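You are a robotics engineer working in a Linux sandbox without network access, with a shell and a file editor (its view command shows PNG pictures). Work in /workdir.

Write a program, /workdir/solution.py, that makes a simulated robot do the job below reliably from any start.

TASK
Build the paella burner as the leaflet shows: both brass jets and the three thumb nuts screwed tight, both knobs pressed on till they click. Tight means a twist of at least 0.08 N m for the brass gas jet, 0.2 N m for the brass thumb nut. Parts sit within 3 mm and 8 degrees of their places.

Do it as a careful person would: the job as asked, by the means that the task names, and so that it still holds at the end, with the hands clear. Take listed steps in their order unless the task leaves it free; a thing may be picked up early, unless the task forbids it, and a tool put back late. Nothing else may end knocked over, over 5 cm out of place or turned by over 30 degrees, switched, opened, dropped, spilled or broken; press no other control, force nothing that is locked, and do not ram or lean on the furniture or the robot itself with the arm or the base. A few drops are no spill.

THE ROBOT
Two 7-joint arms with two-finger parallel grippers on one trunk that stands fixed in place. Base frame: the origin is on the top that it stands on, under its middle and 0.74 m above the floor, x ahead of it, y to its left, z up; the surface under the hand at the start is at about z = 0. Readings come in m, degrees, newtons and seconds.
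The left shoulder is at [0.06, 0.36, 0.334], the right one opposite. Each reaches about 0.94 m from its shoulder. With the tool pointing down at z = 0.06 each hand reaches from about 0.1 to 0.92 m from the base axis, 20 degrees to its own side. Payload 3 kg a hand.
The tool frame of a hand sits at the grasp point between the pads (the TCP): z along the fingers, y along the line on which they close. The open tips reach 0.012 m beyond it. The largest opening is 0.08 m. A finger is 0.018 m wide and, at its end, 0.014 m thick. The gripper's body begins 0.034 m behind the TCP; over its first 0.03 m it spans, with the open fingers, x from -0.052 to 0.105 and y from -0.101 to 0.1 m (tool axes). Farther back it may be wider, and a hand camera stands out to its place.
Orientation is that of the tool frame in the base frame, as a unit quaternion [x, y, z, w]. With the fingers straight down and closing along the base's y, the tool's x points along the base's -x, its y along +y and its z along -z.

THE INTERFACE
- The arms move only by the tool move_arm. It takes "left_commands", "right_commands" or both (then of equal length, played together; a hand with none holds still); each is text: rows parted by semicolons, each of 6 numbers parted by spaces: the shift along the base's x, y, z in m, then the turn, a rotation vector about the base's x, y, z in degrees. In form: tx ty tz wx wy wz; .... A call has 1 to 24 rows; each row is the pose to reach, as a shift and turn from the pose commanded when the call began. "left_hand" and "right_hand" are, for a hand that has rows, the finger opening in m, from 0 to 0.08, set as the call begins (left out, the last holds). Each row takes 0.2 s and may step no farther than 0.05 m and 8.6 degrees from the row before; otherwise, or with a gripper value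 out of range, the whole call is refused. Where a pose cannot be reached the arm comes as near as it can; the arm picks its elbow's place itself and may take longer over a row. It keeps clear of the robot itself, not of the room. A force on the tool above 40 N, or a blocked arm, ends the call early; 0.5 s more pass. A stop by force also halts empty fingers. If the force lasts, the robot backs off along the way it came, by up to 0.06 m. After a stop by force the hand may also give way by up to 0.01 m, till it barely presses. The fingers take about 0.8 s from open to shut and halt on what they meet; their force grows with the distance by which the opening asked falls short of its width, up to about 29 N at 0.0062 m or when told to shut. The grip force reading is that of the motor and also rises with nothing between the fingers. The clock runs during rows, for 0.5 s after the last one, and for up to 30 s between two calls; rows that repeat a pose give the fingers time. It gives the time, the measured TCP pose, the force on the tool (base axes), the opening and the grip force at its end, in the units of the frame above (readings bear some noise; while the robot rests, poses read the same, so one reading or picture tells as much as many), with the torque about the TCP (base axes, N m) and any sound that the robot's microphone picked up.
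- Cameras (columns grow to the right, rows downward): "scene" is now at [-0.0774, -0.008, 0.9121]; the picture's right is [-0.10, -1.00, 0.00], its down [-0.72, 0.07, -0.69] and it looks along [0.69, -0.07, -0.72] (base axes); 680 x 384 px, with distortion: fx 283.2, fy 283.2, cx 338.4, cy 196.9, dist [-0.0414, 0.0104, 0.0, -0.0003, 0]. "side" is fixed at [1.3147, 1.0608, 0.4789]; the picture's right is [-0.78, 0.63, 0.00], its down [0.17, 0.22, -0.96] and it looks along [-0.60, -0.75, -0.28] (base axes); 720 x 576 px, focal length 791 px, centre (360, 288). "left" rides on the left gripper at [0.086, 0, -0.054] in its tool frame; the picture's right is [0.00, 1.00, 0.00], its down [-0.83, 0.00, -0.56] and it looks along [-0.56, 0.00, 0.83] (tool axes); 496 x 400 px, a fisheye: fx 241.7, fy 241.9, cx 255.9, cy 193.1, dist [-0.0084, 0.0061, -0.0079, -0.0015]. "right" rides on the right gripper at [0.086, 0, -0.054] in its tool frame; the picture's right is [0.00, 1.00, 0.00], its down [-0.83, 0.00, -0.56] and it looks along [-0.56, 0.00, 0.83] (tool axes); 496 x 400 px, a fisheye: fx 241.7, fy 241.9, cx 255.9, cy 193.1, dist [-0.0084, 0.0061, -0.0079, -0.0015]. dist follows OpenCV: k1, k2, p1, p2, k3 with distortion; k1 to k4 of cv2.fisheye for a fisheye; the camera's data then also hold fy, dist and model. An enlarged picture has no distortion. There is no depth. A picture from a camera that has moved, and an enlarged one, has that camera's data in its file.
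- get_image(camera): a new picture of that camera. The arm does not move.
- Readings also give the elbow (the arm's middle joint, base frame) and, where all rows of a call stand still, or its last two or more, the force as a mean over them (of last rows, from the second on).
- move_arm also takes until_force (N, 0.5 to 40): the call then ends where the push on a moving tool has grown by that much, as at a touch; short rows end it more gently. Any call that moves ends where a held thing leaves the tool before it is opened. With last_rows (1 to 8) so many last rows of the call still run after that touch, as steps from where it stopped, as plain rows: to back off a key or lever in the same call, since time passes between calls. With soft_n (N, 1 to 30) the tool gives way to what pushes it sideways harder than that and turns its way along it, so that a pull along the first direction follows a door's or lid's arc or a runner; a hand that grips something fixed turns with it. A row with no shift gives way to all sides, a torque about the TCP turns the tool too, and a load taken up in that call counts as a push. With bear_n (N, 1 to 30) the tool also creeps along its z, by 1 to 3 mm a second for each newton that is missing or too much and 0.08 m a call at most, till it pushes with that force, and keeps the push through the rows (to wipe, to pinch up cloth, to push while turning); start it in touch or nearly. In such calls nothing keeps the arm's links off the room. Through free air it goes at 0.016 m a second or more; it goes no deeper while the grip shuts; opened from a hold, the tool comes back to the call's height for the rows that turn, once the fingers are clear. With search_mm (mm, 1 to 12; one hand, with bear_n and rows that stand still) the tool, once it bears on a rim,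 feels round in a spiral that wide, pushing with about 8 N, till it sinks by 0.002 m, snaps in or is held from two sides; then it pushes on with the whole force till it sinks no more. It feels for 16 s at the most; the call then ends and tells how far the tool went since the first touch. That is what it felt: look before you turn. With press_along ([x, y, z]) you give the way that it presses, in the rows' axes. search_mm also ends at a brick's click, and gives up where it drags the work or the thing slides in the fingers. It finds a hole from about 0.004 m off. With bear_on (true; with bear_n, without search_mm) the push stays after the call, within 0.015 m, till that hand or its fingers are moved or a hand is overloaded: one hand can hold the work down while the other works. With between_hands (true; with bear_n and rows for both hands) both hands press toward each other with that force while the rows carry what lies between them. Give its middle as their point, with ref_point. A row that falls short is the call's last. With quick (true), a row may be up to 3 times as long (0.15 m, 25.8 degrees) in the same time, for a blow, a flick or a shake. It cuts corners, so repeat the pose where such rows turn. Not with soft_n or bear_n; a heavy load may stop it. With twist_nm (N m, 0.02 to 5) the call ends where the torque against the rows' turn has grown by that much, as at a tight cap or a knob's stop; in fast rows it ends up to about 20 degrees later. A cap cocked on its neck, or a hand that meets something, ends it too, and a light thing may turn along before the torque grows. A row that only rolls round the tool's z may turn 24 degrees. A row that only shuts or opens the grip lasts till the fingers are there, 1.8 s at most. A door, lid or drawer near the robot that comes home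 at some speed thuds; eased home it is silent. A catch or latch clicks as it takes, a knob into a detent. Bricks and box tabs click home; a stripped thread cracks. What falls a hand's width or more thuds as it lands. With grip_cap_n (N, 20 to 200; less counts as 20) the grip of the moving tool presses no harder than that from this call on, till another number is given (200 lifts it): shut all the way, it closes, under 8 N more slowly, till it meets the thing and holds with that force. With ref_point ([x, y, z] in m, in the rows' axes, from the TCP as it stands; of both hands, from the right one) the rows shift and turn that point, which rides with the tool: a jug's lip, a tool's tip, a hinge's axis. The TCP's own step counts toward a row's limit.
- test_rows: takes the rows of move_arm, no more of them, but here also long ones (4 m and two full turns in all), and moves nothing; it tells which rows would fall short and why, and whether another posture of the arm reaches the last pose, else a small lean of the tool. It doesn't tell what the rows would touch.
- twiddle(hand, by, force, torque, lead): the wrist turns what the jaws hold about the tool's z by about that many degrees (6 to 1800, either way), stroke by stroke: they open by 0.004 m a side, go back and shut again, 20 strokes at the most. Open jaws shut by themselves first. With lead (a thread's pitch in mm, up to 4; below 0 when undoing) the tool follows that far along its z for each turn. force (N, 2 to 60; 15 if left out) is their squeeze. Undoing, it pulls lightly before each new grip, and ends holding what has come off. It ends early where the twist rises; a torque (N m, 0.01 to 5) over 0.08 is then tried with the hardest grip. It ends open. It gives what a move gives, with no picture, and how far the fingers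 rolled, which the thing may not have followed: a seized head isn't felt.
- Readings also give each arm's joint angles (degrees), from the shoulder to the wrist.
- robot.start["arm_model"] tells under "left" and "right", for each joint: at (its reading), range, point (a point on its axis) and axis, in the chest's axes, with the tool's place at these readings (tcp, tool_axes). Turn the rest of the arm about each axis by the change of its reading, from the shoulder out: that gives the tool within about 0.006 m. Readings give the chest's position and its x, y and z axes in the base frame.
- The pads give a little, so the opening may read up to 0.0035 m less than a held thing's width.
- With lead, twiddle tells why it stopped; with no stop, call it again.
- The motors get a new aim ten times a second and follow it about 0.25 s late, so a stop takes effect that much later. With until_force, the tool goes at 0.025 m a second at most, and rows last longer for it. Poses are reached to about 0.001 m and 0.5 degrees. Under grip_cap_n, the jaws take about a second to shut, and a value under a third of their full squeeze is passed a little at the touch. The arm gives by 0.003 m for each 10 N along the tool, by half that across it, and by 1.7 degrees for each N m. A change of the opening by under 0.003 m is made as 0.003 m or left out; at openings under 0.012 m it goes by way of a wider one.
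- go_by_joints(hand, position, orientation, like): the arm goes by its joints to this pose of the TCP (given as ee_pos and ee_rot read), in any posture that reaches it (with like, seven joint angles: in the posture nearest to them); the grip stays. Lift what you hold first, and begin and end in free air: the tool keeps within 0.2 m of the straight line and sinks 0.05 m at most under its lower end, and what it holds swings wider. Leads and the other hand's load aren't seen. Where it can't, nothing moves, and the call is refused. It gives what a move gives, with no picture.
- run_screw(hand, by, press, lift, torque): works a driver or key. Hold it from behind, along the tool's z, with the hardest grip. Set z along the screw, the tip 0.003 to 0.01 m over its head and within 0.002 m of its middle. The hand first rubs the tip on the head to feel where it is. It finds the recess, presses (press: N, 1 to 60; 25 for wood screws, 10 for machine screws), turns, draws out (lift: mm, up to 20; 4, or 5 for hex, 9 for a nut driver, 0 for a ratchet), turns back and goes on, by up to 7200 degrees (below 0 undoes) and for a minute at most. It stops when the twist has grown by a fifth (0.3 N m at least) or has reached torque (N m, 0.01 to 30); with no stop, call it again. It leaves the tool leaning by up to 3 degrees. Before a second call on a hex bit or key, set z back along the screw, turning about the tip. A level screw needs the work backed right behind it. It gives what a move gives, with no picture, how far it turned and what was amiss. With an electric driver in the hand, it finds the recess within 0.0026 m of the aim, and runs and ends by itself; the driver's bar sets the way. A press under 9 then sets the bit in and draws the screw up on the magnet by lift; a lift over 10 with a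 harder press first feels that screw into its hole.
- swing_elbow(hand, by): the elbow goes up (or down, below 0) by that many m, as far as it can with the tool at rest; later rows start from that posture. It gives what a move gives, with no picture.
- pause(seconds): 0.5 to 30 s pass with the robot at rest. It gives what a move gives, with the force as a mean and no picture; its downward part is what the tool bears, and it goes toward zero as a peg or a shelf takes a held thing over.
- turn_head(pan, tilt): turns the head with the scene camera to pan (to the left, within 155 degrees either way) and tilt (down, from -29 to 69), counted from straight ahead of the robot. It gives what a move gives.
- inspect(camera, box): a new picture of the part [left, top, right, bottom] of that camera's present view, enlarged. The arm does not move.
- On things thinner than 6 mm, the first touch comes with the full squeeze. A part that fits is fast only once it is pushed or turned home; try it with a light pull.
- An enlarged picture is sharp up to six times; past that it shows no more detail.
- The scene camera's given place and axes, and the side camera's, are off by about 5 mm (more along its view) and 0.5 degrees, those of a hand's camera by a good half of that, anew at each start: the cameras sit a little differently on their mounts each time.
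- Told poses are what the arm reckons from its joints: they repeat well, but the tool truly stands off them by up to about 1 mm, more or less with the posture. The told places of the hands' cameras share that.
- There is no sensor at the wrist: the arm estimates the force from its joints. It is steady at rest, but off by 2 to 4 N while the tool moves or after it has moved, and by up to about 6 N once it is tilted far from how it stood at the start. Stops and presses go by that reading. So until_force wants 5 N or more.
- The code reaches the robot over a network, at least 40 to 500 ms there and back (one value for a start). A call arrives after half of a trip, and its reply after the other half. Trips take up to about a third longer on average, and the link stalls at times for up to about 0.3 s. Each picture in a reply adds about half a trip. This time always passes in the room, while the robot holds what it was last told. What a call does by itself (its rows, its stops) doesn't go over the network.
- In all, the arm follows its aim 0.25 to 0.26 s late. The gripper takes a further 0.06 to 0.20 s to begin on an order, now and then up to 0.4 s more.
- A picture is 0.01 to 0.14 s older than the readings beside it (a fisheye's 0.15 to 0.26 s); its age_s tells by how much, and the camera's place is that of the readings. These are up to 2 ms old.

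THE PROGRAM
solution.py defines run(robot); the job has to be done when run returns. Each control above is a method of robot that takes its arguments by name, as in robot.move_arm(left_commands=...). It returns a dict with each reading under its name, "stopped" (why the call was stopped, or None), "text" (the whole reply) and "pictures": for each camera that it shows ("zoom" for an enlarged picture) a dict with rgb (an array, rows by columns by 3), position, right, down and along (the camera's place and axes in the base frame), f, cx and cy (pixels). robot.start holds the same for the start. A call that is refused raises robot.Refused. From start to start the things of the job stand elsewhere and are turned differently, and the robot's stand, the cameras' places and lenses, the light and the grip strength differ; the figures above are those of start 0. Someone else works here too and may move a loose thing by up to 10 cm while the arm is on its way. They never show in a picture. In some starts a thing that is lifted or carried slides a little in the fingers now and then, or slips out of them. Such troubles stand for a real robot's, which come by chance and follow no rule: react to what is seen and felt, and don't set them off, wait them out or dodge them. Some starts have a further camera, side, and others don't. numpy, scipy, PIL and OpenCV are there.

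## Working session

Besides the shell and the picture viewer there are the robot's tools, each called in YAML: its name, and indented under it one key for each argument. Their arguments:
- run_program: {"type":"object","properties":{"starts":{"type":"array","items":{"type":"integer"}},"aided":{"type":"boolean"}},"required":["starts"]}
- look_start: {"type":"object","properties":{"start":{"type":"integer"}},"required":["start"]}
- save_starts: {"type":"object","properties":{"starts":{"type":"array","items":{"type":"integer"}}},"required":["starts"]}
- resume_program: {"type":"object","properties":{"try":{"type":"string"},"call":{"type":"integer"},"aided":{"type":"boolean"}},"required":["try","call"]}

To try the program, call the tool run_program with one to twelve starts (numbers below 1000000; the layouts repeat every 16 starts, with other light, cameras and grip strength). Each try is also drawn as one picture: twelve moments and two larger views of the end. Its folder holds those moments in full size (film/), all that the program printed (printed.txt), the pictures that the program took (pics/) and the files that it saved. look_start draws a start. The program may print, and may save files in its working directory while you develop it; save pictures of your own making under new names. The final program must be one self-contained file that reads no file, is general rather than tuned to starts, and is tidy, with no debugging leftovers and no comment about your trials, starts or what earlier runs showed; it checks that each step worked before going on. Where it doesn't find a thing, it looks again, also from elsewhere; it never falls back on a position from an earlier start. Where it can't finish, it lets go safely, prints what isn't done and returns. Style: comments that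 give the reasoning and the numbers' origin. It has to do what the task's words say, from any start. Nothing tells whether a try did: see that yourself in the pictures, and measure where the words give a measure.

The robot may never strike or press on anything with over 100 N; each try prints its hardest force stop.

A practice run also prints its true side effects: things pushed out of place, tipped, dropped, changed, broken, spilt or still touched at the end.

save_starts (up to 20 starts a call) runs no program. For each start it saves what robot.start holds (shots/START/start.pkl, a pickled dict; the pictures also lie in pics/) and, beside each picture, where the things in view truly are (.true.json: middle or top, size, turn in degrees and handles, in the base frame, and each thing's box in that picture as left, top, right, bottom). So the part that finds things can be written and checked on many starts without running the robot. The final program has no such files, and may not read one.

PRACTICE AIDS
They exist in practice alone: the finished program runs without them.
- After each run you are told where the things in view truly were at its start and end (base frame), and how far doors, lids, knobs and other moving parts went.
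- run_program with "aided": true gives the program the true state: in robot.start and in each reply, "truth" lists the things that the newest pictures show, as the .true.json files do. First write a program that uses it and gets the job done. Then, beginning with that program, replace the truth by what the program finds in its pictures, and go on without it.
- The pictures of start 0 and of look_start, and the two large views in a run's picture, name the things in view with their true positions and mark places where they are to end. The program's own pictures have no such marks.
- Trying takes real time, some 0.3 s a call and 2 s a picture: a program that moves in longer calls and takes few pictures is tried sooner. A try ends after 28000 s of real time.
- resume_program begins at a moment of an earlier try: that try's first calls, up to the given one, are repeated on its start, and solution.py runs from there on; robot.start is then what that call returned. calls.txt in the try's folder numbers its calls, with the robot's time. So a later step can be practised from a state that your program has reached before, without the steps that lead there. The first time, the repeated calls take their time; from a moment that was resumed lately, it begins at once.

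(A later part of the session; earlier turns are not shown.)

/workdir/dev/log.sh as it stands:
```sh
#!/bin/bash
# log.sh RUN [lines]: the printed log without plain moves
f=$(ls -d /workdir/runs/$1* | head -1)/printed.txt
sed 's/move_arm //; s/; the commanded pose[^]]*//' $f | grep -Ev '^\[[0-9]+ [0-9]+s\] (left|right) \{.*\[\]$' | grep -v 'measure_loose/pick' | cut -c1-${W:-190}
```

```bash
cd /workdir; sed -n 340,660p src/d_job.py; cat src/z_debug.py
```

```text
                chosen.append((yaw, spot))
                yield frame((*spot, TRAY)) @ pose

    def shift_plan(self, part, worth=lambda goal: 7):
        """A good way to set the part down at a berth; worth gives a berth's own merit."""
        best = None
        for goal in self.berths(part):
            plan = best_of(self.pair(arm, part, goal) for arm in self.arms)
            if plan:
                plan.merit = min(plan.merit, worth(goal))
                best = best_of((best, plan)) if plan.merit > 0 else best
            if best and best.merit > 2.5:
                break
        return best

    def onward_merit(self, part, pose):
        start, part.pose = part.pose, pose
        plan = self.direct_plan([part])
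        part.pose = start
        return plan.merit if plan else 0

    def plan(self, kind):
        parts = [part for part in self.loose if part.kind is kind]
        if not parts:
            raise Snag(f'no {kind.name} was found')
        plan = self.direct_plan(parts)
        # Where no hand can do it in one go, the part is first set down at a better spot.
        for part in parts:
            plan = plan or self.shift_plan(part, functools.partial(self.onward_merit, part))
        # Where no hand can take it at all, what stands nearest to the palm's place is moved away.
        palm = raised(parts[0].pose, 45)[:3, 3]
        gaps = {other: norm(other.cloud - palm, axis=1).min() for other in self.loose}
        for other in sorted(gaps, key=gaps.get):
            if other is not parts[0] and gaps[other] < 70:
                plan = plan or self.shift_plan(other, lambda goal: norm((goal[:3, 3] - palm)[:2]) - 120)
        if not plan:
            for part in parts:
                self.forget(part)
            raise Snag(f'no hand can get a {kind.name} to its place')
        return plan

    # ------------------------------------------------------------------------------ handling

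    def fetch(self, kind):
        self.find_parts()
        plan = self.plan(kind)
        # Somebody may have moved things since they were last seen.
        self.survey(plan.arm, plan.part.middle, 190, 125)
        self.find_parts()
        self.pick(self.plan(kind))

    def pick(self, plan):
        arm, part, kind = plan.arm, plan.part, plan.part.kind
        self.travel(arm, raised(part.pose @ plan.grasp.pose, HOVER), opening=plan.grasp.wide)
        # Together with the view from above, this one gives the height too.
        views = [part.view] if part.view and part.view.mount is arm.mount else []
        views.append(arm.look(part.middle, kind.shape.radius + 10))
        seen = self.measure_loose(kind, part.pose, views[-1:], 3, but=part)
        seen = seen and self.measure_loose(kind, seen.pose, views, 2, but=part)
        if not seen:
            self.forget(part)
            raise Snag(f'the {kind.name} is no longer where it was seen')
        part.pose = seen.pose
        hand = part.pose @ plan.grasp.pose
        arm.move(raised(hand, 25), step=5, guard=12)
        arm.move(hand, step=4, settle=True, guard=10)
        arm.grip(0)
        if not plan.gripped:
            raise Snag(f'the fingers closed to {arm.opening:.1f} mm on the {kind.name}')
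        self.loose.remove(part)
        part.pose = inv(arm.pose) @ part.pose
        part.pose[1, 3] -= (part.pose @ plan.grasp.pose)[1, 3]     # the pads have centred it
        self.held, arm.heard = plan, ''
        arm.move(raised(arm.aim, 15), step=5)

    def set_down(self):
        plan = self.held
        arm, part = plan.arm, plan.part
        down = self.base @ plan.target @ inv(part.pose)
        self.travel(arm, raised(down, 25))
        arm.feel(raised(down, -10), 6, step=2.5)
        arm.grip(plan.grasp.wide)
        part.pose, part.view = self.base @ plan.target, None
        self.loose.append(part)
        self.held = None

    @staticmethod
    def look_at_seat(arm, kind, goal, lift):
        """A wide and a close view of a part that hangs lift above its goal."""
        middle = apply(raised(goal, lift / 2), kind.shape.middle)
        feet = apply(raised(goal, lift / 2 + 8), np.array(kind.feet))
        local = apply(inv(arm.pose @ arm.mount), feet)
        foot = feet[np.argmax(local[:, 2] / norm(local, axis=1))]
        return [arm.look(middle, max(80, kind.shape.radius + 15)), arm.look(foot, 24 + lift / 3)]

    def measure_base(self, views, load):
        others = self.bodies()[1:] + [load]
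        base, quality = fit(BASE_SHAPE, frame((*self.base[:2, 3], 0), yaw_of(self.base)), views,
                            (3, 3, 1, 0.1, 0.1, 1), (5, 3, 1.8, 1, 0.7), others)
        if (quality or 0) < GOOD:
            raise Snag('the base is not where it was')
        self.base = base

    def measure_held(self, views):
        part, hand = self.held.part, views[0].hand
        kind = part.kind
        # It lies flat against the pads, but may have slid down or swung about the line between them.
        starts = [nudged(hand @ part.pose, (0, 0, -slide, 0, swing, 0), hand)
                  for swing in (0, 5, -5, 10, -10) for slide in (0, 3, 6, 9)]
        spread = (0.7, 0.5, 2, 2, 3, 1e-6 if kind.round else 2)
        pose, quality = best_fit(kind.shape, starts, views, spread, (2.5, 1.5, 1, 0.7, 0.6), axes=hand)
        if quality < SURE:
            raise Snag(f'the {kind.name} is not seen in the hand')
        part.pose = inv(hand) @ pose

    def line_up(self):
        """Brings the held part right over its seat. Gives the hand's pose with the part seated."""
        plan = self.held
        arm, part, kind = plan.arm, plan.part, plan.part.kind
        lift = kind.entry + 10
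        self.travel(arm, raised(self.base @ plan.target @ inv(part.pose), lift))
        for _ in range(4):
            if not plan.gripped:
                raise Snag(f'the {kind.name} has left its place between the fingers')
            views = self.look_at_seat(arm, kind, self.base @ plan.target, lift)
            self.measure_held(views)
            self.measure_base(views, (kind.shape, views[0].hand @ part.pose))
            goal = self.base @ plan.target
            seated = goal @ inv(part.pose) @ inv(views[0].hand) @ arm.pose
            if misfit(kind, views[0].hand @ part.pose, raised(goal, lift)) < 4:
                return seated
            arm.move(raised(seated, lift), step=5, settle=True, guard=12)
        raise Snag(f'the {kind.name} does not stay still over its seat')

    def insert(self):
        """Lowers the held part onto its seat, and lets go."""
        plan = self.held
        arm, kind = plan.arm, plan.part.kind
        seated = self.line_up()
        arm.move(raised(seated, kind.entry + 3), step=3, settle=True, guard=8)
        arm.feel(raised(seated, -1.5), 6)
        if (arm.pose - seated)[2, 3] > kind.catch + 2 and plan.gripped:
            # It stands on the rim of its hole or on the tip of its pin.
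            arm.play([arm.aim] * 2, bear_n=8, search_mm=3)
            arm.aim = arm.pose
        gap = (arm.pose - seated)[2, 3]
        print('gap', gap, (arm.pose - seated)[:2, 3])
        if gap > kind.catch + 2:
            raise Snag(f'the {kind.name} stopped {gap:.1f} mm above its seat')
        arm.grip(plan.grasp.wide)
        self.held, self.placed = None, plan

    def secure(self):
        """Looks at the part that was left on its seat, and fastens it or counts it as built."""
        plan = self.placed
        arm, kind = plan.arm, plan.part.kind
        hand = self.base @ plan.target @ plan.grasp.pose
        self.travel(arm, raised(hand, HOVER + 20 * plan.doubted), opening=plan.grasp.wide)
        views = self.look_at_seat(arm, kind, self.base @ plan.target, 0)
        self.measure_base(views, (kind.shape, self.base @ plan.target))
        goal = self.base @ plan.target
        heights = [0 if plan.fastened else kind.catch, 0, kind.entry / 2, kind.entry]
        pose, quality = best_fit(kind.shape, [raised(goal, height) for height in heights], views,
                                 (1, 1, 3, 2, 2, 1e-6 if kind.round else 2), (3, 2, 1.2, 0.8, 0.6),
                                 self.bodies())
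        gap = np.clip((pose - goal)[2, 3], 0, kind.catch)
        print('check', kind.name, 'gap %.1f misfit %.1f q %.2f' % ((pose - goal)[2, 3], misfit(kind, pose, raised(goal, gap)), quality))
        if quality < GOOD or misfit(kind, pose, raised(goal, gap)) > 2.8:
            if plan.doubted:
                self.placed = None
                self.hints.append(pose[:2, 3])
                if quality > GOOD:
                    self.loose.append(Part(kind, pose))
            plan.doubted = True
            raise Snag(f'the {kind.name} is not seen in its place')
        if not kind.catch or plan.fastened and gap < 1.5:
            self.built[kind, plan.seat] = Part(kind, plan.target)
            self.placed, self.snags = None, 0
        else:
            self.snags += plan.fastened
            (self.screw if kind.screws else self.press)(plan, gap)
            plan.fastened = True

    def screw(self, plan, gap):
        """Turns a part down its thread, in strokes as long as the room around it allows."""
        arm, kind = plan.arm, plan.part.kind
        seated = self.base @ plan.target @ plan.grasp.pose
        middle = seated[:3, 3]
        cloud = self.cloud(middle, 150)

        def free(yaw):
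            hand = frame(middle, yaw)
            return arm.ease(hand) > 0 and clearance(hand, plan.grasp, cloud) > 1.5

        # The plan has left room for 60 degrees.
        first = yaw_of(seated)
        last = first - 50
        while first - last < 230 and free(last - 5) and free(last - 10):
            last -= 5
        while first - last < 230 and free(first + 5) and free(first + 10):
            first += 5
        print('sector', first, last)
        arm.move(raised(seated, gap), step=4, guard=10)
        lead = (first - last) / 360                 # a stroke's way down a thread of 1 mm pitch
        # The wrist's estimate of the twist drifts by 0.1 N m, too much to go by. But the rim has
        # corners, and these spread the jaws only if the part stands fast against the hardest grip.
        # One more stroke then passes the peak, of about 0.2 N m on a jet and 0.4 N m on a nut:
        # twice what the task asks.
        fast = False
        for height in np.arange(gap, -3, -lead):
            start = middle + (0, 0, max(height, 0))
            arm.move(frame(start, first))
            arm.grip(0)
            if not plan.gripped:
                raise Snag(f'the {kind.name} has come off its thread')
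            widths = [arm.opening]
            for share in [1] if fast or height > 0 else np.arange(1, 10) / 9:
                arm.move(frame(start - (0, 0, share * (lead + 0.3)), first + share * (last - first)))
                widths.append(arm.opening)
            arm.grip(plan.grasp.wide)
            if height < 1: print('stroke %.1f' % height, np.array(widths))
            if fast:
                arm.move(seated)
                return
            fast = height <= 0 and (widths - np.minimum.accumulate(widths)).max() > 0.25
        raise Snag(f'the {kind.name} does not get tight')

    def press(self, plan, gap):
        """Presses a knob home with the shut fingertips, harder each time till it is heard to snap."""
        arm = plan.arm
        top = apply(self.base @ plan.target, 2 * plan.part.kind.shape.middle)
        hand = frame(top + (0, 0, 12), yaw_of(arm.aim))
        arm.grip(0)
        for force in (20, 30, 39):
            arm.move(raised(hand, gap + 4), step=5)
            # The arm gives by 3 mm for each 10 N.
            arm.feel(raised(hand, -4 - 0.3 * force), force, step=1)
            if 'snap' in arm.heard or 'click' in arm.heard:
                break
        arm.move(raised(hand, 15), step=5)

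    # ------------------------------------------------------------------------- step by step

    def advance(self):
        """Takes the next step, whichever that is."""
        blind = [arm for arm in self.arms if not arm.calibrated]
        if self.base is None:
            self.find_base()
        elif blind:
            self.calibrate(blind[0])
            # The trays lie to either side of the base.
            self.survey(blind[0], self.base[:2, 3] + (25, 310 * blind[0].sign), 290, 190)
        elif self.placed:
            self.secure()
        elif not self.held:
            self.fetch(self.due[0])
        elif self.held.seat is None:
            self.set_down()
        else:
            self.insert()

    def draw_back(self):
        """After a snag: sees what the hands still hold, and takes them up out of the work."""
        plan = self.held
        if plan and plan.arm.opening < 0.5:
            self.held = None
            self.hints.append(plan.arm.pose[:2, 3])
            hand = self.base @ plan.target @ plan.grasp.pose
            if plan.seat is not None and norm((plan.arm.pose - hand)[:2, 3]) < 8:
                self.placed = plan              # it may have dropped right onto its seat
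        for arm in self.arms:
            if arm.asked == 0 and not self.holds(arm):
                arm.grip(min(arm.opening + 8, 80))
            self.rise(arm)

    def recover(self):
        self.draw_back()
        if self.held or self.placed or self.snags > 1 or not self.trays:
            self.find_base()
        plan = self.held
        if plan:
            # It gets two more tries in this grasp, and is then put down and taken afresh.
            again = plan.seat is not None and plan.gripped and self.snags % 3
            self.held = again and self.direct_plan([plan.part]) or self.shift_plan(plan.part) or plan

    def build(self):
        # A part takes three to six steps; the limit ends a round of steps that leads nowhere.
        troubled = False
        for _ in range(250):
            if not self.due or self.snags > 8:
                break
            try:
                self.recover() if troubled else self.advance()
                troubled = False
            except Snag as snag:
                print(f'Trying again: {snag}.')
                troubled = True
                self.snags += 1

    def finish(self):
        """Puts down what is still held, takes the hands clear and tells what is left undone."""
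        try:
            self.draw_back()
            if self.held:
                self.held = self.shift_plan(self.held.part) or self.held
                self.set_down()
            for arm in self.arms:
                self.park(arm)
        except Snag as snag:
            print(f'The hands are not clear: {snag}.')
        undone = [f'{len(self.open_seats(kind))} x {kind.name}' for kind in self.due]
        print('Not done: ' + ', '.join(undone) if undone else 'The burner is built.')


def run(robot):
    job = Job(robot)
    job.build()
    job.finish()


# ===== development hooks =====
import pickle, time, sys, traceback, os
from PIL import Image
np.set_printoptions(precision=2, suppress=True, linewidth=200)
DBG = dict(calls=0, views=0, fits=0, t=0, verbose=True)
NAMES = {id(BASE_SHAPE): 'base'}
for _k in KINDS:
    NAMES[id(_k.shape)] = _k.name
    if _k.rough: NAMES[id(_k.rough)] = _k.name + '~'
def show(T): return '(%.2f %.2f %.2f) yaw %.2f lean (%.2f %.2f)' % (*T[:3, 3], yaw_of(T), *lean_of(T)[:2])
def say(*a): print('[%d %.0fs]' % (DBG['calls'], DBG['t']), *a, flush=True)
_call = Arm.call
def call(self, name, **k):
    DBG['calls'] += 1
    r = _call(self, name, **k)
    if 't' in r: DBG['t'] = r['t']
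    extra = [l for l in r['text'].split('\n') if l and not l.startswith(('left', 'right', 'chest', 'head', 't:'))] if name != 'inspect' else []
    if name != 'inspect' and (r['stopped'] or extra or DBG.get('all')):
        s = self.side
        say(name, s, {a: b for a, b in k.items() if 'commands' not in a}, show(self.pose), 'w %.1f' % self.opening, 'F', r[s + '_wrist_force'], 'T', r[s + '_wrist_torque'], extra)
    if name != 'inspect': self.q = r[self.side + '_joint angles']; self.last = r
    if name == 'inspect': self.picture = r['pictures']['zoom']
    return r
Arm.call = call
_look = Arm.look
def look(self, point, radius):
    v = _look(self, point, radius); DBG['views'] += 1; v.n = DBG['calls']
    pickle.dump(dict(picture={k: self.picture[k] for k in ('rgb', 'f', 'cx', 'cy')}, hand=v.hand, mount=v.mount.copy(), opening=self.opening, side=self.side, point=point, radius=radius), open('v%04d.pkl' % v.n, 'wb'))
    return v
Arm.look = look
_fit = fit
FITS = []
QUIET = []
def fit(shape, pose, views, spread, reaches, others=(), axes=None, **k):
    p, q = _fit(shape, pose, views, spread, reaches, others, axes, **k)
    name = NAMES.get(id(shape), '?'); who = '/'.join(n for n in [sys._getframe(i).f_code.co_name for i in (1, 2, 3, 4)] if n not in ('g', 'best_fit', 'fit'))[:40]
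    FITS.append(dict(name=name, start=pose, pose=p, q=q, views=[v.n for v in views], spread=spread, reaches=reaches, axes=axes, who=who, mount=views[0].mount.copy(), others=[(NAMES.get(id(s)), T) for s, T in others]))
    if (reaches[-1] <= 0.8 or shape is BASE_SHAPE) and sys._getframe(1).f_code.co_name != 'best_fit':
        if 'detect' not in who and ('survey' not in who or (q or 0) < 0.6) or (q or 0) > 0.6 and 'detect' in who and DBG.get('detect'):
            say('  fit#%d' % (len(FITS) - 1), who, name, [v.n for v in views], show(p if axes is None else inv(axes) @ p), 'q', q and round(q, 2))
    return p, q
_best = best_fit
def best_fit(shape, starts, views, spread, reaches, others=(), axes=None):
    n = len(FITS); p, q = _best(shape, starts, views, spread, reaches, others, axes)
    i = max(range(n, len(FITS)), key=lambda i: FITS[i]['q'] or 0)
    say('  fit#%d' % i, '(%d of %d)' % (i - n, len(FITS) - n), sys._getframe(1).f_code.co_name, NAMES.get(id(shape)), [v.n for v in views], show(p if axes is None else inv(axes) @ p), 'q', round(q, 2))
    return p, q
def snapshot(job):
    P = lambda p: (p.kind.name, p.pose)
    L = lambda h: h and dict(arm=h.arm.side, part=P(h.part), grasp=h.part.kind.grasps.index(h.grasp), target=h.target, seat=h.seat, fastened=h.fastened)
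    return dict(calls=DBG['calls'], base=job.base, loose=[P(p) for p in job.loose], built={(k.name, s): p.pose for (k, s), p in job.built.items()}, trays=[t.points[t.vertices] for t in job.trays], hints=job.hints,
                held=L(job.held), placed=L(job.placed), snags=job.snags, flags=[(a.asked, a.calibrated) for a in job.arms],
                arms=[(a.aim, a.mount, a.told_mount, {k: v for k, v in a.lens.items()}) for a in job.arms])
def restore(job, s):
    K = {k.name: k for k in KINDS}
    DBG['calls'] = s['calls']; job.base = s['base']; job.hints = s['hints']; job.trays = [ConvexHull(p) for p in s.get('trays', [])]; job.snags = s.get('snags', 0)
    job.loose = [Part(K[n], T) for n, T in s['loose']]; job.built = {(K[n], i): Part(K[n], T) for (n, i), T in s['built'].items()}
    for a, (aim, m, tm, lens), f in zip(job.arms, s['arms'], s.get('flags', [(None, True)] * 2)): a.aim, a.mount, a.told_mount, a.lens = aim, m, tm, lens; a.asked, a.calibrated = f
    L = lambda h: h and Plan(1, job.arms[h['arm'] == 'left'], Part(K[h['part'][0]], h['part'][1]), K[h['part'][0]].grasps[h['grasp']], h['target'], h['seat'], h.get('fastened', False))
    job.held, job.placed = L(s['held']), L(s.get('placed'))
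def checkpoint(job, tag):
    say('== checkpoint', tag); pickle.dump(snapshot(job), open('c%04d.pkl' % DBG['calls'], 'wb')); pickle.dump(FITS, open('fits.pkl', 'wb'))
def _wrap(name, before=None, after=None):
    f = getattr(Job, name)
    def g(self, *a, **k):
        if before: before(self, *a)
        r = f(self, *a, **k)
        if after: after(self, r, *a)
        return r
    setattr(Job, name, g)
class Halt(BaseException): pass
def _before_step(job):
    tag = 'secure' if job.placed else 'held' if job.held else 'fetch ' + job.due[0].name
    checkpoint(job, tag)
    if STOP and STOP(job): raise Halt()
_wrap('advance', _before_step)
_wrap('recover', lambda job: checkpoint(job, 'RECOVER'))
_wrap('pick', lambda job, p: say('pick', p.part.kind.name, p.arm.side, 'seat', p.seat, 'merit %.1f' % p.merit, show(p.part.pose @ p.grasp.pose), '->', show(job.base @ p.target @ p.grasp.pose)),
      lambda job, r, p: say('picked w %.1f' % p.arm.opening, show(p.part.pose), 'q', p.arm.q, 'grip', p.arm.last[p.arm.side + '_gripper_force']))
_wrap('calibrate', None, lambda job, r, arm: say('mount', arm.side, (inv(arm.told_mount) @ arm.mount)[:3, 3], rotvec(inv(arm.told_mount) @ arm.mount), show(arm.mount)))
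_wrap('park', None, lambda job, r, arm: getattr(arm, 'q', None) and arm.q != DBG.get(arm.side) and (DBG.update({arm.side: arm.q}), say('parked', arm.side, arm.q)))
_run = run
def run(robot):
    t0 = time.time()
    if RESUME:
        s = pickle.load(open(RESUME, 'rb'))
        class R:
            def __getattr__(self, n): return getattr(robot, n)
        r = R(); r.start = dict(robot.start); r.start['pictures'] = {'right': s['arms'][0][3], 'left': s['arms'][1][3]}
        init = Job.__init__
        def init2(job, _): init(job, r); restore(job, s)
        Job.__init__ = init2
    try: _run(robot)
    except Halt: say('halted')
    except Exception: traceback.print_exc(file=sys.stdout)
    pickle.dump(FITS, open('fits.pkl', 'wb')); say('real time %.0f cpu %.0f views %d' % (time.time() - t0, time.process_time(), DBG['views']))
RESUME = None
STOP = None
```

```bash
cd /workdir; for s in 2 3 4 5; do echo "=== $s"; grep -E 'Trying again|RECOVER|search_mm|real time' runs/025_start$s/printed.txt | cut -c1-260; done; ls runs/025_start5 | grep -v pkl
```

```text
=== 2
Trying again: the pan rest is no longer where it was seen.
[396 737s] == checkpoint RECOVER
[416 798s] move_arm right {'bear_n': 8, 'search_mm': 3} (411.00 26.20 79.10) yaw 0.23 lean (-0.46 -0.69) w 23.5 F [-3.8, -1.3, 9.9] T [0.01, 0.18, 0.13] ['the right tool went since the first touch: [-0.0004, 0.0001, -0.0003]']
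[741 1439s] move_arm left {'bear_n': 8, 'search_mm': 3} (705.20 -7.60 55.10) yaw -29.55 lean (-1.07 -0.90) w 29.3 F [0.6, 1.4, 1.8] T [-0.15, 0.26, 0.16] ['the left tool went since the first touch: [-0.001, 0.0004, 0.0001]', 'stopped in row 2 (left hand): it s
[786 1522s] real time 2097 cpu 65 views 132
=== 3
Trying again: the pan rest is no longer where it was seen.
[334 507s] == checkpoint RECOVER
Trying again: the left hand was stopped: stopped in row 4 (left hand): the held thing left the tool; the commanded pose is now the measured one.
[433 704s] == checkpoint RECOVER
[841 1399s] real time 1886 cpu 73 views 140
=== 4
Trying again: the right hand was stopped: stopped in row 3 (right hand): the held thing left the tool; the commanded pose is now the measured one.
[391 738s] == checkpoint RECOVER
[611 1195s] move_arm left {'bear_n': 8, 'search_mm': 3} (384.80 -69.30 99.30) yaw 10.55 lean (-0.28 -0.72) w 22.2 F [-1.5, -2.0, 0.4] T [0.5, -0.07, 0.08] ['the left tool went since the first touch: [-0.0005, 0.0005, -0.0001]', 'stopped in row 2 (left hand): i
[805 1564s] real time 2092 cpu 90 views 141
=== 5
[415 751s] move_arm right {'bear_n': 8, 'search_mm': 3} (393.40 -83.10 80.00) yaw 3.09 lean (0.00 -0.11) w 23.7 F [-0.7, -0.8, -2.0] T [0.06, 0.22, 0.02] ['the right tool went since the first touch: [0.0001, -0.0002, -0.0082]', 'stopped in row 2 (right hand): 
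[694 1271s] move_arm left {'bear_n': 8, 'search_mm': 3} (440.30 35.50 83.30) yaw -147.12 lean (0.88 -3.80) w 3.0 F [-1.4, -0.4, 3.0] T [-0.01, 0.02, 0.07] ['the left tool went since the first touch: [-0.0021, 0.0, -0.008]', 'stopped in row 2 (left hand): it sa
Trying again: the wind guard stopped 8.9 mm above its seat.
[694 1271s] == checkpoint RECOVER
[710 1307s] move_arm left {'bear_n': 8, 'search_mm': 3} (439.90 33.70 83.30) yaw -146.50 lean (-1.46 -0.32) w 3.0 F [-0.7, -0.8, 1.6] T [0.11, 0.04, 0.0] ['the left tool went since the first touch: [-0.0026, -0.002, -0.0085]', 'stopped in row 2 (left hand): it
Trying again: the wind guard stopped 8.6 mm above its seat.
[710 1307s] == checkpoint RECOVER
[726 1342s] move_arm left {'bear_n': 8, 'search_mm': 3} (437.50 34.10 82.90) yaw -147.70 lean (-3.84 2.95) w 3.0 F [-2.1, 0.9, 1.6] T [0.02, -0.2, 0.09] ['the left tool went since the first touch: [-0.004, -0.0015, -0.0092]', 'stopped in row 2 (left hand): it 
Trying again: the wind guard stopped 8.1 mm above its seat.
[726 1342s] == checkpoint RECOVER
[754 1409s] move_arm left {'bear_n': 8, 'search_mm': 3} (439.50 35.20 83.30) yaw 31.72 lean (1.71 -4.76) w 3.0 F [-1.9, -1.0, 3.4] T [0.17, -0.28, -0.01] ['the left tool went since the first touch: [-0.0026, -0.0005, -0.0092]', 'stopped in row 2 (left hand): i
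Trying again: the wind guard stopped 8.5 mm above its seat.
[754 1409s] == checkpoint RECOVER
[770 1446s] move_arm left {'bear_n': 8, 'search_mm': 3} (438.30 35.30 82.70) yaw 31.69 lean (-0.57 -2.19) w 3.0 F [-1.8, -1.4, 2.4] T [0.02, -0.03, 0.04] ['the left tool went since the first touch: [-0.0023, -0.0001, -0.0084]', 'stopped in row 2 (left hand): i
Trying again: the wind guard stopped 7.7 mm above its seat.
[770 1446s] == checkpoint RECOVER
[786 1481s] move_arm left {'bear_n': 8, 'search_mm': 3} (438.30 35.90 82.50) yaw 32.41 lean (-2.31 0.16) w 3.0 F [0.2, 0.2, 1.3] T [0.15, -0.09, 0.07] ['the left tool went since the first touch: [-0.0039, -0.0001, -0.0088]', 'stopped in row 2 (left hand): it s
Trying again: the wind guard stopped 6.9 mm above its seat.
[786 1481s] == checkpoint RECOVER
[815 1549s] move_arm left {'bear_n': 8, 'search_mm': 3} (441.40 40.70 74.80) yaw 32.27 lean (-0.24 0.41) w 3.0 F [-0.2, 1.2, 2.2] T [-0.07, 0.01, 0.11] ['the left tool went since the first touch: [0.0004, 0.0047, -0.0184]', 'stopped in row 2 (left hand): it sa
Trying again: the wind guard is not seen in its place.
[819 1552s] == checkpoint RECOVER
Trying again: the wind guard is not seen in its place.
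[828 1572s] == checkpoint RECOVER
[871 1658s] move_arm left {'bear_n': 8, 'search_mm': 3} (452.50 -197.00 81.60) yaw -26.49 lean (2.97 2.13) w 3.0 F [-4.0, -0.2, 1.6] T [-0.07, -0.27, 0.17] ['the left tool went since the first touch: [-0.0017, -0.0008, -0.0112]', 'stopped in row 2 (left hand):
Trying again: the wind guard stopped 6.0 mm above its seat.
[871 1658s] == checkpoint RECOVER
[887 1696s] move_arm left {'bear_n': 8, 'search_mm': 3} (456.70 -197.30 82.90) yaw -26.96 lean (1.67 -0.40) w 3.0 F [-2.0, 0.2, 2.0] T [-0.1, -0.3, 0.17] ['the left tool went since the first touch: [0.0031, -0.0017, -0.0101]', 'stopped in row 2 (left hand): it
Trying again: the wind guard stopped 8.0 mm above its seat.
[887 1696s] == checkpoint RECOVER
[903 1736s] move_arm left {'bear_n': 8, 'search_mm': 3} (457.90 -199.00 82.50) yaw -27.43 lean (0.02 -3.78) w 3.0 F [-2.3, 1.0, 2.9] T [0.06, 0.05, 0.04] ['the left tool went since the first touch: [0.0041, -0.0034, -0.01]', 'stopped in row 2 (left hand): it s
Trying again: the wind guard stopped 7.1 mm above its seat.
[903 1736s] == checkpoint RECOVER
[999 1928s] real time 2830 cpu 131 views 189
calls.txt
film
film.png
pics
printed.txt
solution.py
```

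View /workdir/runs/025_start5/film.png

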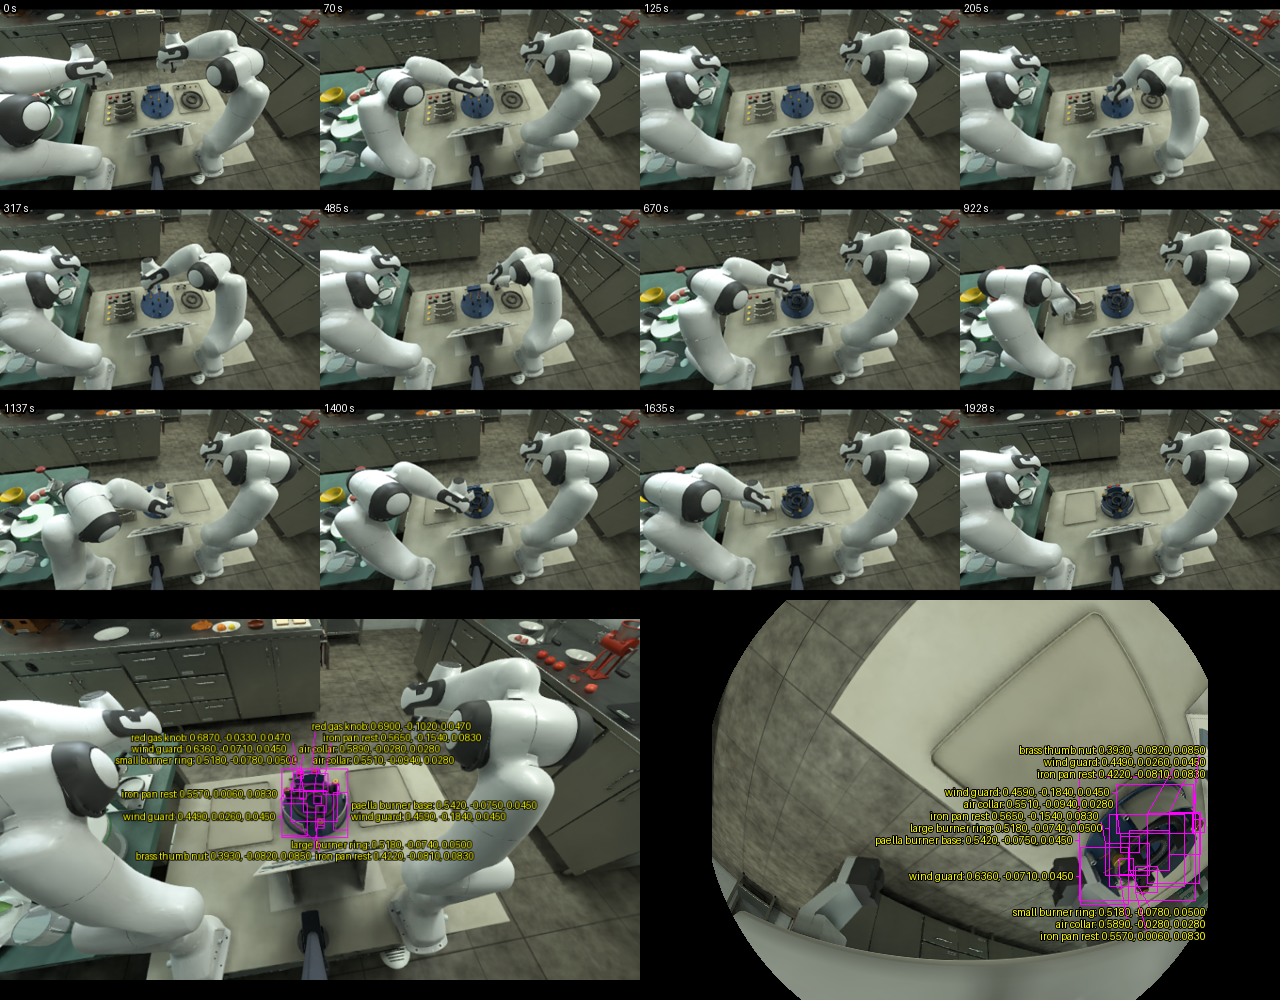

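```bash
cd /workdir; W=230 dev/log.sh 025_start5 | awk '/fetch wind guard/{p=1} p' | head -90
```

```text
[654 1196s] == checkpoint fetch wind guard
[657 1201s]   fit#446 measure_loose/survey/fetch/advance wind guard [657] (409.58 192.87 3.98) yaw -173.06 lean (-0.09 -0.14) q 0.57
[657 1201s] pick wind guard left seat 0 merit 8.0 (518.67 220.34 67.58) yaw 86.18 lean (-0.02 -0.17) -> (649.69 -81.21 74.65) yaw -92.12 lean (-0.00 -0.05)
[664 1214s] picked w 2.7 (-11.85 -0.46 -64.02) yaw 95.01 lean (0.05 0.10) q [58.2, 21.2, -37.1, 140.0, 29.7, 25.6, 81.8] grip 30.5
[664 1214s] == checkpoint held
[670 1226s]   fit#451 (0 of 1) measure_held wind guard [669, 670] (-11.51 -0.16 -64.66) yaw 94.97 lean (-0.08 0.02) q 0.96
[670 1226s]   fit#452 measure_base/line_up/insert/advance base [669, 670] (514.99 -76.31 -0.56) yaw 2.71 lean (0.00 -0.02) q 0.87
gap 0.8554983326216359 [-0.13 -0.28]
[673 1235s] == checkpoint secure
[676 1237s]   fit#453 measure_base/secure/advance base [675, 676] (514.57 -76.49 0.05) yaw 2.87 lean (-0.03 0.00) q 0.83
[676 1237s]   fit#454 (0 of 1) secure wind guard [675, 676] (649.71 -70.36 10.11) yaw 2.84 lean (-0.07 -0.11) q 0.97
check wind guard gap 0.1 misfit 0.7 q 0.97
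[676 1237s] == checkpoint fetch wind guard
[679 1242s] pick wind guard left seat 1 merit 8.4 (409.29 192.14 67.38) yaw -82.94 lean (-0.10 -0.43) -> (441.31 36.93 74.01) yaw -147.13 lean (-0.03 0.00)
[686 1254s] picked w 3.0 (0.43 0.04 -64.07) yaw -89.87 lean (0.04 -0.29) q [59.2, 7.6, -30.3, 158.2, 14.2, 15.4, -68.3] grip 29.6
[686 1254s] == checkpoint held
[691 1262s]   fit#463 (0 of 1) measure_held wind guard [690, 691] (0.05 -0.74 -64.76) yaw -89.97 lean (-0.16 0.04) q 0.82
[691 1262s]   fit#464 measure_base/line_up/insert/advance base [690, 691] (514.86 -76.19 -0.34) yaw 2.90 lean (-0.01 -0.03) q 0.85
[693 1267s] left {'until_force': 6} (442.20 36.60 92.60) yaw -146.90 lean (-0.08 -0.14) w 3.0 F [-2.5, 0.0, 0.2] T [0.05, -0.24, 0.1] ["stopped in row 7 (left hand): the force on the tool changed by as much as was asked]
[694 1271s] left {'bear_n': 8, 'search_mm': 3} (440.30 35.50 83.30) yaw -147.12 lean (0.88 -3.80) w 3.0 F [-1.4, -0.4, 3.0] T [-0.01, 0.02, 0.07] ['the left tool went since the first touch: [-0.0021, 0.0, -0.008]', 'stopped in row
gap 8.941388468368999 [-1.58 -1.25]
Trying again: the wind guard stopped 8.9 mm above its seat.
[694 1271s] == checkpoint RECOVER
[696 1276s] parked left [39.8, 19.1, -59.3, 115.8, 19.9, 55.8, -74.8]
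[698 1279s]   fit#465 find_base/recover/build base [698] (515.19 -76.05 0.62) yaw 2.89 lean (-0.01 0.12) q 0.82
[698 1279s] == checkpoint held
[699 1285s] parked right [-9.9, 10.0, -6.1, 117.0, 1.0, 52.6, -61.4]
[704 1296s]   fit#470 (4 of 20) measure_held wind guard [703, 704] (-5.39 -0.72 -64.43) yaw -89.88 lean (-0.16 4.86) q 0.78
[704 1296s]   fit#486 measure_base/line_up/insert/advance base [703, 704] (514.61 -76.39 -0.19) yaw 2.90 lean (-0.01 -0.03) q 0.8
[707 1298s]   fit#487 (0 of 1) measure_held wind guard [706, 707] (-5.27 -0.76 -64.51) yaw -90.01 lean (-0.17 4.73) q 0.8
[707 1298s]   fit#488 measure_base/line_up/insert/advance base [706, 707] (514.89 -76.35 0.03) yaw 2.74 lean (-0.01 -0.02) q 0.79
[709 1303s] left {'until_force': 6} (442.50 36.30 94.00) yaw -147.23 lean (-2.58 3.90) w 3.0 F [-2.7, 0.3, -2.2] T [-0.05, -0.16, -0.01] ["stopped in row 6 (left hand): the force on the tool changed by as much as was asked]
[710 1307s] left {'bear_n': 8, 'search_mm': 3} (439.90 33.70 83.30) yaw -146.50 lean (-1.46 -0.32) w 3.0 F [-0.7, -0.8, 1.6] T [0.11, 0.04, 0.0] ['the left tool went since the first touch: [-0.0026, -0.002, -0.0085]', 'stopped in 
gap 8.574956101802314 [-2.34 -3.08]
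Trying again: the wind guard stopped 8.6 mm above its seat.
[710 1307s] == checkpoint RECOVER
[712 1312s] parked left [29.2, 14.8, -47.5, 116.2, 13.6, 54.6, -70.4]
[714 1315s]   fit#489 find_base/recover/build base [714] (515.17 -76.14 0.51) yaw 2.85 lean (-0.03 0.07) q 0.8
[714 1315s] == checkpoint held
[715 1320s] parked right [-9.6, 10.3, -6.7, 116.4, 1.4, 53.3, -61.7]
[720 1330s]   fit#490 (0 of 20) measure_held wind guard [719, 720] (-9.81 -0.78 -63.81) yaw -90.03 lean (-0.18 8.74) q 0.79
[720 1330s]   fit#510 measure_base/line_up/insert/advance base [719, 720] (514.64 -76.28 -0.08) yaw 2.82 lean (-0.01 -0.02) q 0.81
[723 1333s]   fit#512 (1 of 20) measure_held wind guard [722, 723] (-9.87 -0.81 -64.05) yaw -90.03 lean (-0.26 8.86) q 0.79
[723 1333s]   fit#531 measure_base/line_up/insert/advance base [722, 723] (514.53 -76.31 0.08) yaw 2.83 lean (-0.01 -0.02) q 0.81
[725 1338s] left {'until_force': 6} (442.10 36.00 93.30) yaw -146.80 lean (-4.85 7.05) w 3.0 F [-0.7, 0.2, 2.2] T [0.07, -0.13, -0.06] ["stopped in row 6 (left hand): the force on the tool changed by as much as was asked]
[726 1342s] left {'bear_n': 8, 'search_mm': 3} (437.50 34.10 82.90) yaw -147.70 lean (-3.84 2.95) w 3.0 F [-2.1, 0.9, 1.6] T [0.02, -0.2, 0.09] ['the left tool went since the first touch: [-0.004, -0.0015, -0.0092]', 'stopped in r
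gap 8.058171093386491 [-4.21 -2.68]
Trying again: the wind guard stopped 8.1 mm above its seat.
[726 1342s] == checkpoint RECOVER
[728 1347s] parked left [-6.2, 10.4, -10.2, 116.4, 2.5, 53.3, -62.9]
[730 1352s]   fit#532 find_base/recover/build base [730] (515.19 -75.90 0.56) yaw 2.90 lean (-0.04 0.10) q 0.81
[730 1352s] == checkpoint held
[731 1357s] parked right [-9.0, 10.3, -7.0, 116.4, 1.5, 53.4, -62.1]
[735 1371s] left {'until_force': 6} (560.40 275.80 71.90) yaw 93.17 lean (9.07 0.74) w 3.0 F [-2.8, -1.7, -0.2] T [0.31, -0.22, -0.04] ["stopped in row 11 (left hand): the force on the tool changed by as much as was asked]
[736 1372s] == checkpoint fetch wind guard
[739 1378s] pick wind guard left seat 1 merit 8.5 (559.43 273.24 68.31) yaw -85.97 lean (-0.13 -0.15) -> (441.86 37.45 74.00) yaw 32.90 lean (0.00 0.00)
[746 1390s] picked w 3.0 (0.61 -0.04 -63.81) yaw 89.89 lean (-0.03 -0.27) q [6.8, 19.4, 2.8, 136.1, -1.9, 24.2, -75.1] grip 29.8
[746 1390s] == checkpoint held
[751 1400s]   fit#545 (0 of 20) measure_held wind guard [750, 751] (0.20 0.42 -64.48) yaw 90.73 lean (-0.01 0.27) q 0.8
[751 1400s]   fit#565 measure_base/line_up/insert/advance base [750, 751] (514.67 -76.26 0.36) yaw 2.85 lean (0.00 -0.01) q 0.87
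[753 1405s] left {'until_force': 6} (441.50 36.00 93.30) yaw 32.05 lean (0.38 -0.49) w 3.0 F [-1.4, 0.2, 1.6] T [0.1, -0.26, 0.05] ["stopped in row 7 (left hand): the force on the tool changed by as much as was asked]
[754 1409s] left {'bear_n': 8, 'search_mm': 3} (439.50 35.20 83.30) yaw 31.72 lean (1.71 -4.76) w 3.0 F [-1.9, -1.0, 3.4] T [0.17, -0.28, -0.01] ['the left tool went since the first touch: [-0.0026, -0.0005, -0.0092]', 'stopped in
gap 8.46687865449799 [-1.75 -1.32]
Trying again: the wind guard stopped 8.5 mm above its seat.
[754 1409s] == checkpoint RECOVER
[756 1414s] parked left [1.6, 10.8, -18.2, 116.4, 3.9, 53.5, -63.5]
[758 1418s]   fit#566 find_base/recover/build base [758] (515.25 -75.84 0.22) yaw 2.82 lean (-0.02 0.04) q 0.83
[758 1418s] == checkpoint held
[759 1423s] parked right [-8.9, 10.4, -7.4, 116.4, 1.6, 53.3, -62.2]
[764 1433s]   fit#575 (8 of 20) measure_held wind guard [763, 764] (4.52 0.37 -64.47) yaw 90.95 lean (-0.03 -3.53) q 0.79
[764 1433s]   fit#587 measure_base/line_up/insert/advance base [763, 764] (514.62 -76.24 0.10) yaw 2.85 lean (0.00 -0.02) q 0.84
[767 1436s]   fit#588 (0 of 20) measure_held wind guard [766, 767] (4.64 0.45 -64.66) yaw 91.04 lean (0.04 -3.56) q 0.79
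[767 1436s]   fit#608 measure_base/line_up/insert/advance base [766, 767] (514.65 -76.26 0.23) yaw 2.84 lean (-0.00 -0.01) q 0.86
[769 1442s] left {'until_force': 6} (441.60 35.50 92.70) yaw 31.94 lean (-1.73 2.72) w 3.0 F [-2.2, 0.1, 0.6] T [0.08, -0.11, 0.07] ["stopped in row 7 (left hand): the force on the tool changed by as much as was asked]
[770 1446s] left {'bear_n': 8, 'search_mm': 3} (438.30 35.30 82.70) yaw 31.69 lean (-0.57 -2.19) w 3.0 F [-1.8, -1.4, 2.4] T [0.02, -0.03, 0.04] ['the left tool went since the first touch: [-0.0023, -0.0001, -0.0084]', 'stopped in
gap 7.6695765179323985 [-2.82 -1.21]
Trying again: the wind guard stopped 7.7 mm above its seat.
[770 1446s] == checkpoint RECOVER
[772 1451s] parked left [4.1, 10.8, -20.8, 116.6, 4.6, 53.1, -64.0]
[774 1454s]   fit#609 find_base/recover/build base [774] (515.26 -75.78 0.42) yaw 2.91 lean (-0.07 0.11) q 0.83
[774 1454s] == checkpoint held
[775 1459s] parked right [-8.6, 10.2, -7.6, 116.6, 1.6, 53.0, -62.1]
[780 1468s]   fit#618 (8 of 20) measure_held wind guard [779, 780] (8.52 0.56 -64.30) yaw 91.21 lean (0.08 -7.00) q 0.77
[780 1468s]   fit#630 measure_base/line_up/insert/advance base [779, 780] (514.88 -76.12 0.37) yaw 2.85 lean (0.00 -0.01) q 0.88
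[783 1471s]   fit#635 (4 of 20) measure_held wind guard [782, 783] (7.81 0.51 -64.83) yaw 91.13 lean (0.12 -6.37) q 0.75
[783 1471s]   fit#651 measure_base/line_up/insert/advance base [782, 783] (514.86 -76.14 0.33) yaw 2.85 lean (-0.01 -0.00) q 0.91
[785 1477s] left {'until_force': 6} (441.70 36.90 92.30) yaw 31.86 lean (-3.31 4.90) w 3.0 F [-2.4, -0.3, 0.7] T [0.07, -0.28, 0.0] ["stopped in row 8 (left hand): the force on the tool changed by as much as was asked]
[786 1481s] left {'bear_n': 8, 'search_mm': 3} (438.30 35.90 82.50) yaw 32.41 lean (-2.31 0.16) w 3.0 F [0.2, 0.2, 1.3] T [0.15, -0.09, 0.07] ['the left tool went since the first touch: [-0.0039, -0.0001, -0.0088]', 'stopped in ro
gap 6.898870794463534 [-3.04 -0.77]
Trying again: the wind guard stopped 6.9 mm above its seat.
```

```bash
cd /workdir; cat dev/ov.py dev/lib.py
```

```text
# ov.py RUN SCALE COLS a,b c,d ...   each group: fit numbers drawn on the views of the first;  vN: a plain view
exec(open('/workdir/dev/lib.py').read())
r=sys.argv[1]; scale=float(sys.argv[2]); cols=int(sys.argv[3]); ims=[]
for g in sys.argv[4:]:
    if g.startswith('v'):
        ims.append(draw(load(r,int(g[1:])),[],scale)); continue
    F=fits(r); fs=[F[int(x)] for x in g.split(',')]
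    for n in fs[0]['views']:
        v=load(r,n,fs[0]['mount'])
        ims.append(draw(v,[(SH[f['name']],f['pose']) for f in fs],scale,others=[(SH[s],T) for s,T in fs[0]['others'] if s and s not in [f['name'] for f in fs]],label='v%d fit %s'%(n,g)))
sheet(ims,cols)
import pickle, sys, glob, time, json
import numpy as np
from PIL import Image, ImageDraw
for f in ('a_shapes','b_vision','c_arm','d_job'):
    exec(compile(open('/workdir/src/%s.py'%f).read(), '/workdir/src/%s.py'%f, 'exec'))
np.set_printoptions(precision=2, suppress=True, linewidth=200)
K={k.name:k for k in KINDS}
SH={'base':BASE_SHAPE}
for k in KINDS:
    SH[k.name]=k.shape
    if k.rough: SH[k.name+'~']=k.rough
def show(T): return '(%.2f %.2f %.2f) yaw %.2f lean (%.2f %.2f)' % (*T[:3, 3], yaw_of(T), *lean_of(T)[:2])
def rdir(r): return r if r.startswith('/') else glob.glob('/workdir/runs/%s*'%r)[0]
def load(r,n,mount=None):
    d=pickle.load(open('%s/v%04d.pkl'%(rdir(r),n),'rb'))
    v=View(d['picture'],d['hand'],d['mount'] if mount is None else mount,d['opening']); v.n=n; v.d=d
    return v
def fits(r): return pickle.load(open(rdir(r)+'/fits.pkl','rb'))
def draw(v,items,scale=2,gamma=0.7,others=(),label=None):
    im=Image.fromarray((255*(v.rgb/255.)**gamma).astype(np.uint8)); im=im.resize((int(im.width*scale),int(im.height*scale)),Image.BICUBIC)
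    d=ImageDraw.Draw(im)
    cols=[(255,0,0),(0,255,0),(255,0,255),(0,255,255),(255,255,0),(255,128,0)]
    for i,(s,T) in enumerate(items):
        p,_=v.outline(s,T,list(others)+[x for j,x in enumerate(items) if j!=i and x[0] is not s],4)
        for u,w in (v.project(p)[0]+0.5)*scale: d.ellipse((u-.8,w-.8,u+.8,w+.8),fill=cols[i%6])
    d.text((3,3),label or 'v%d'%v.n,fill=(255,255,0))
    return im
def sheet(ims,cols=2,out='/workdir/dev/m.png'):
    w=max(i.width for i in ims); h=max(i.height for i in ims)
    W=Image.new('RGB',(w*min(cols,len(ims)),h*((len(ims)+cols-1)//cols)))
    for k,i in enumerate(ims): W.paste(i,((k%cols)*w,(k//cols)*h))
    W.save(out)
class FakeArm(Arm):
    def __init__(self, side, a):
        self.side=side; self.sign = 1 if side == 'left' else -1
        self.shoulder = np.array([60, 360 * self.sign]); self.aim,self.mount,self.told_mount,self.lens=a; self.pose=self.aim
def job_at(r,n):
    s=pickle.load(open('%s/c%04d.pkl'%(rdir(r),n),'rb'))
    job=Job.__new__(Job); job.arms=[FakeArm(x,a) for x,a in zip(('right','left'),s['arms'])]
    job.base = s['base']; job.trays=[ConvexHull(p) for p in s.get('trays',[])]; job.hints = s['hints']; job.held=job.placed=None; job.snags=0
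    job.loose = [Part(K[n], T) for n, T in s['loose']]; job.built = {(K[n], i): Part(K[n], T) for (n, i), T in s['built'].items()}
    return job
```

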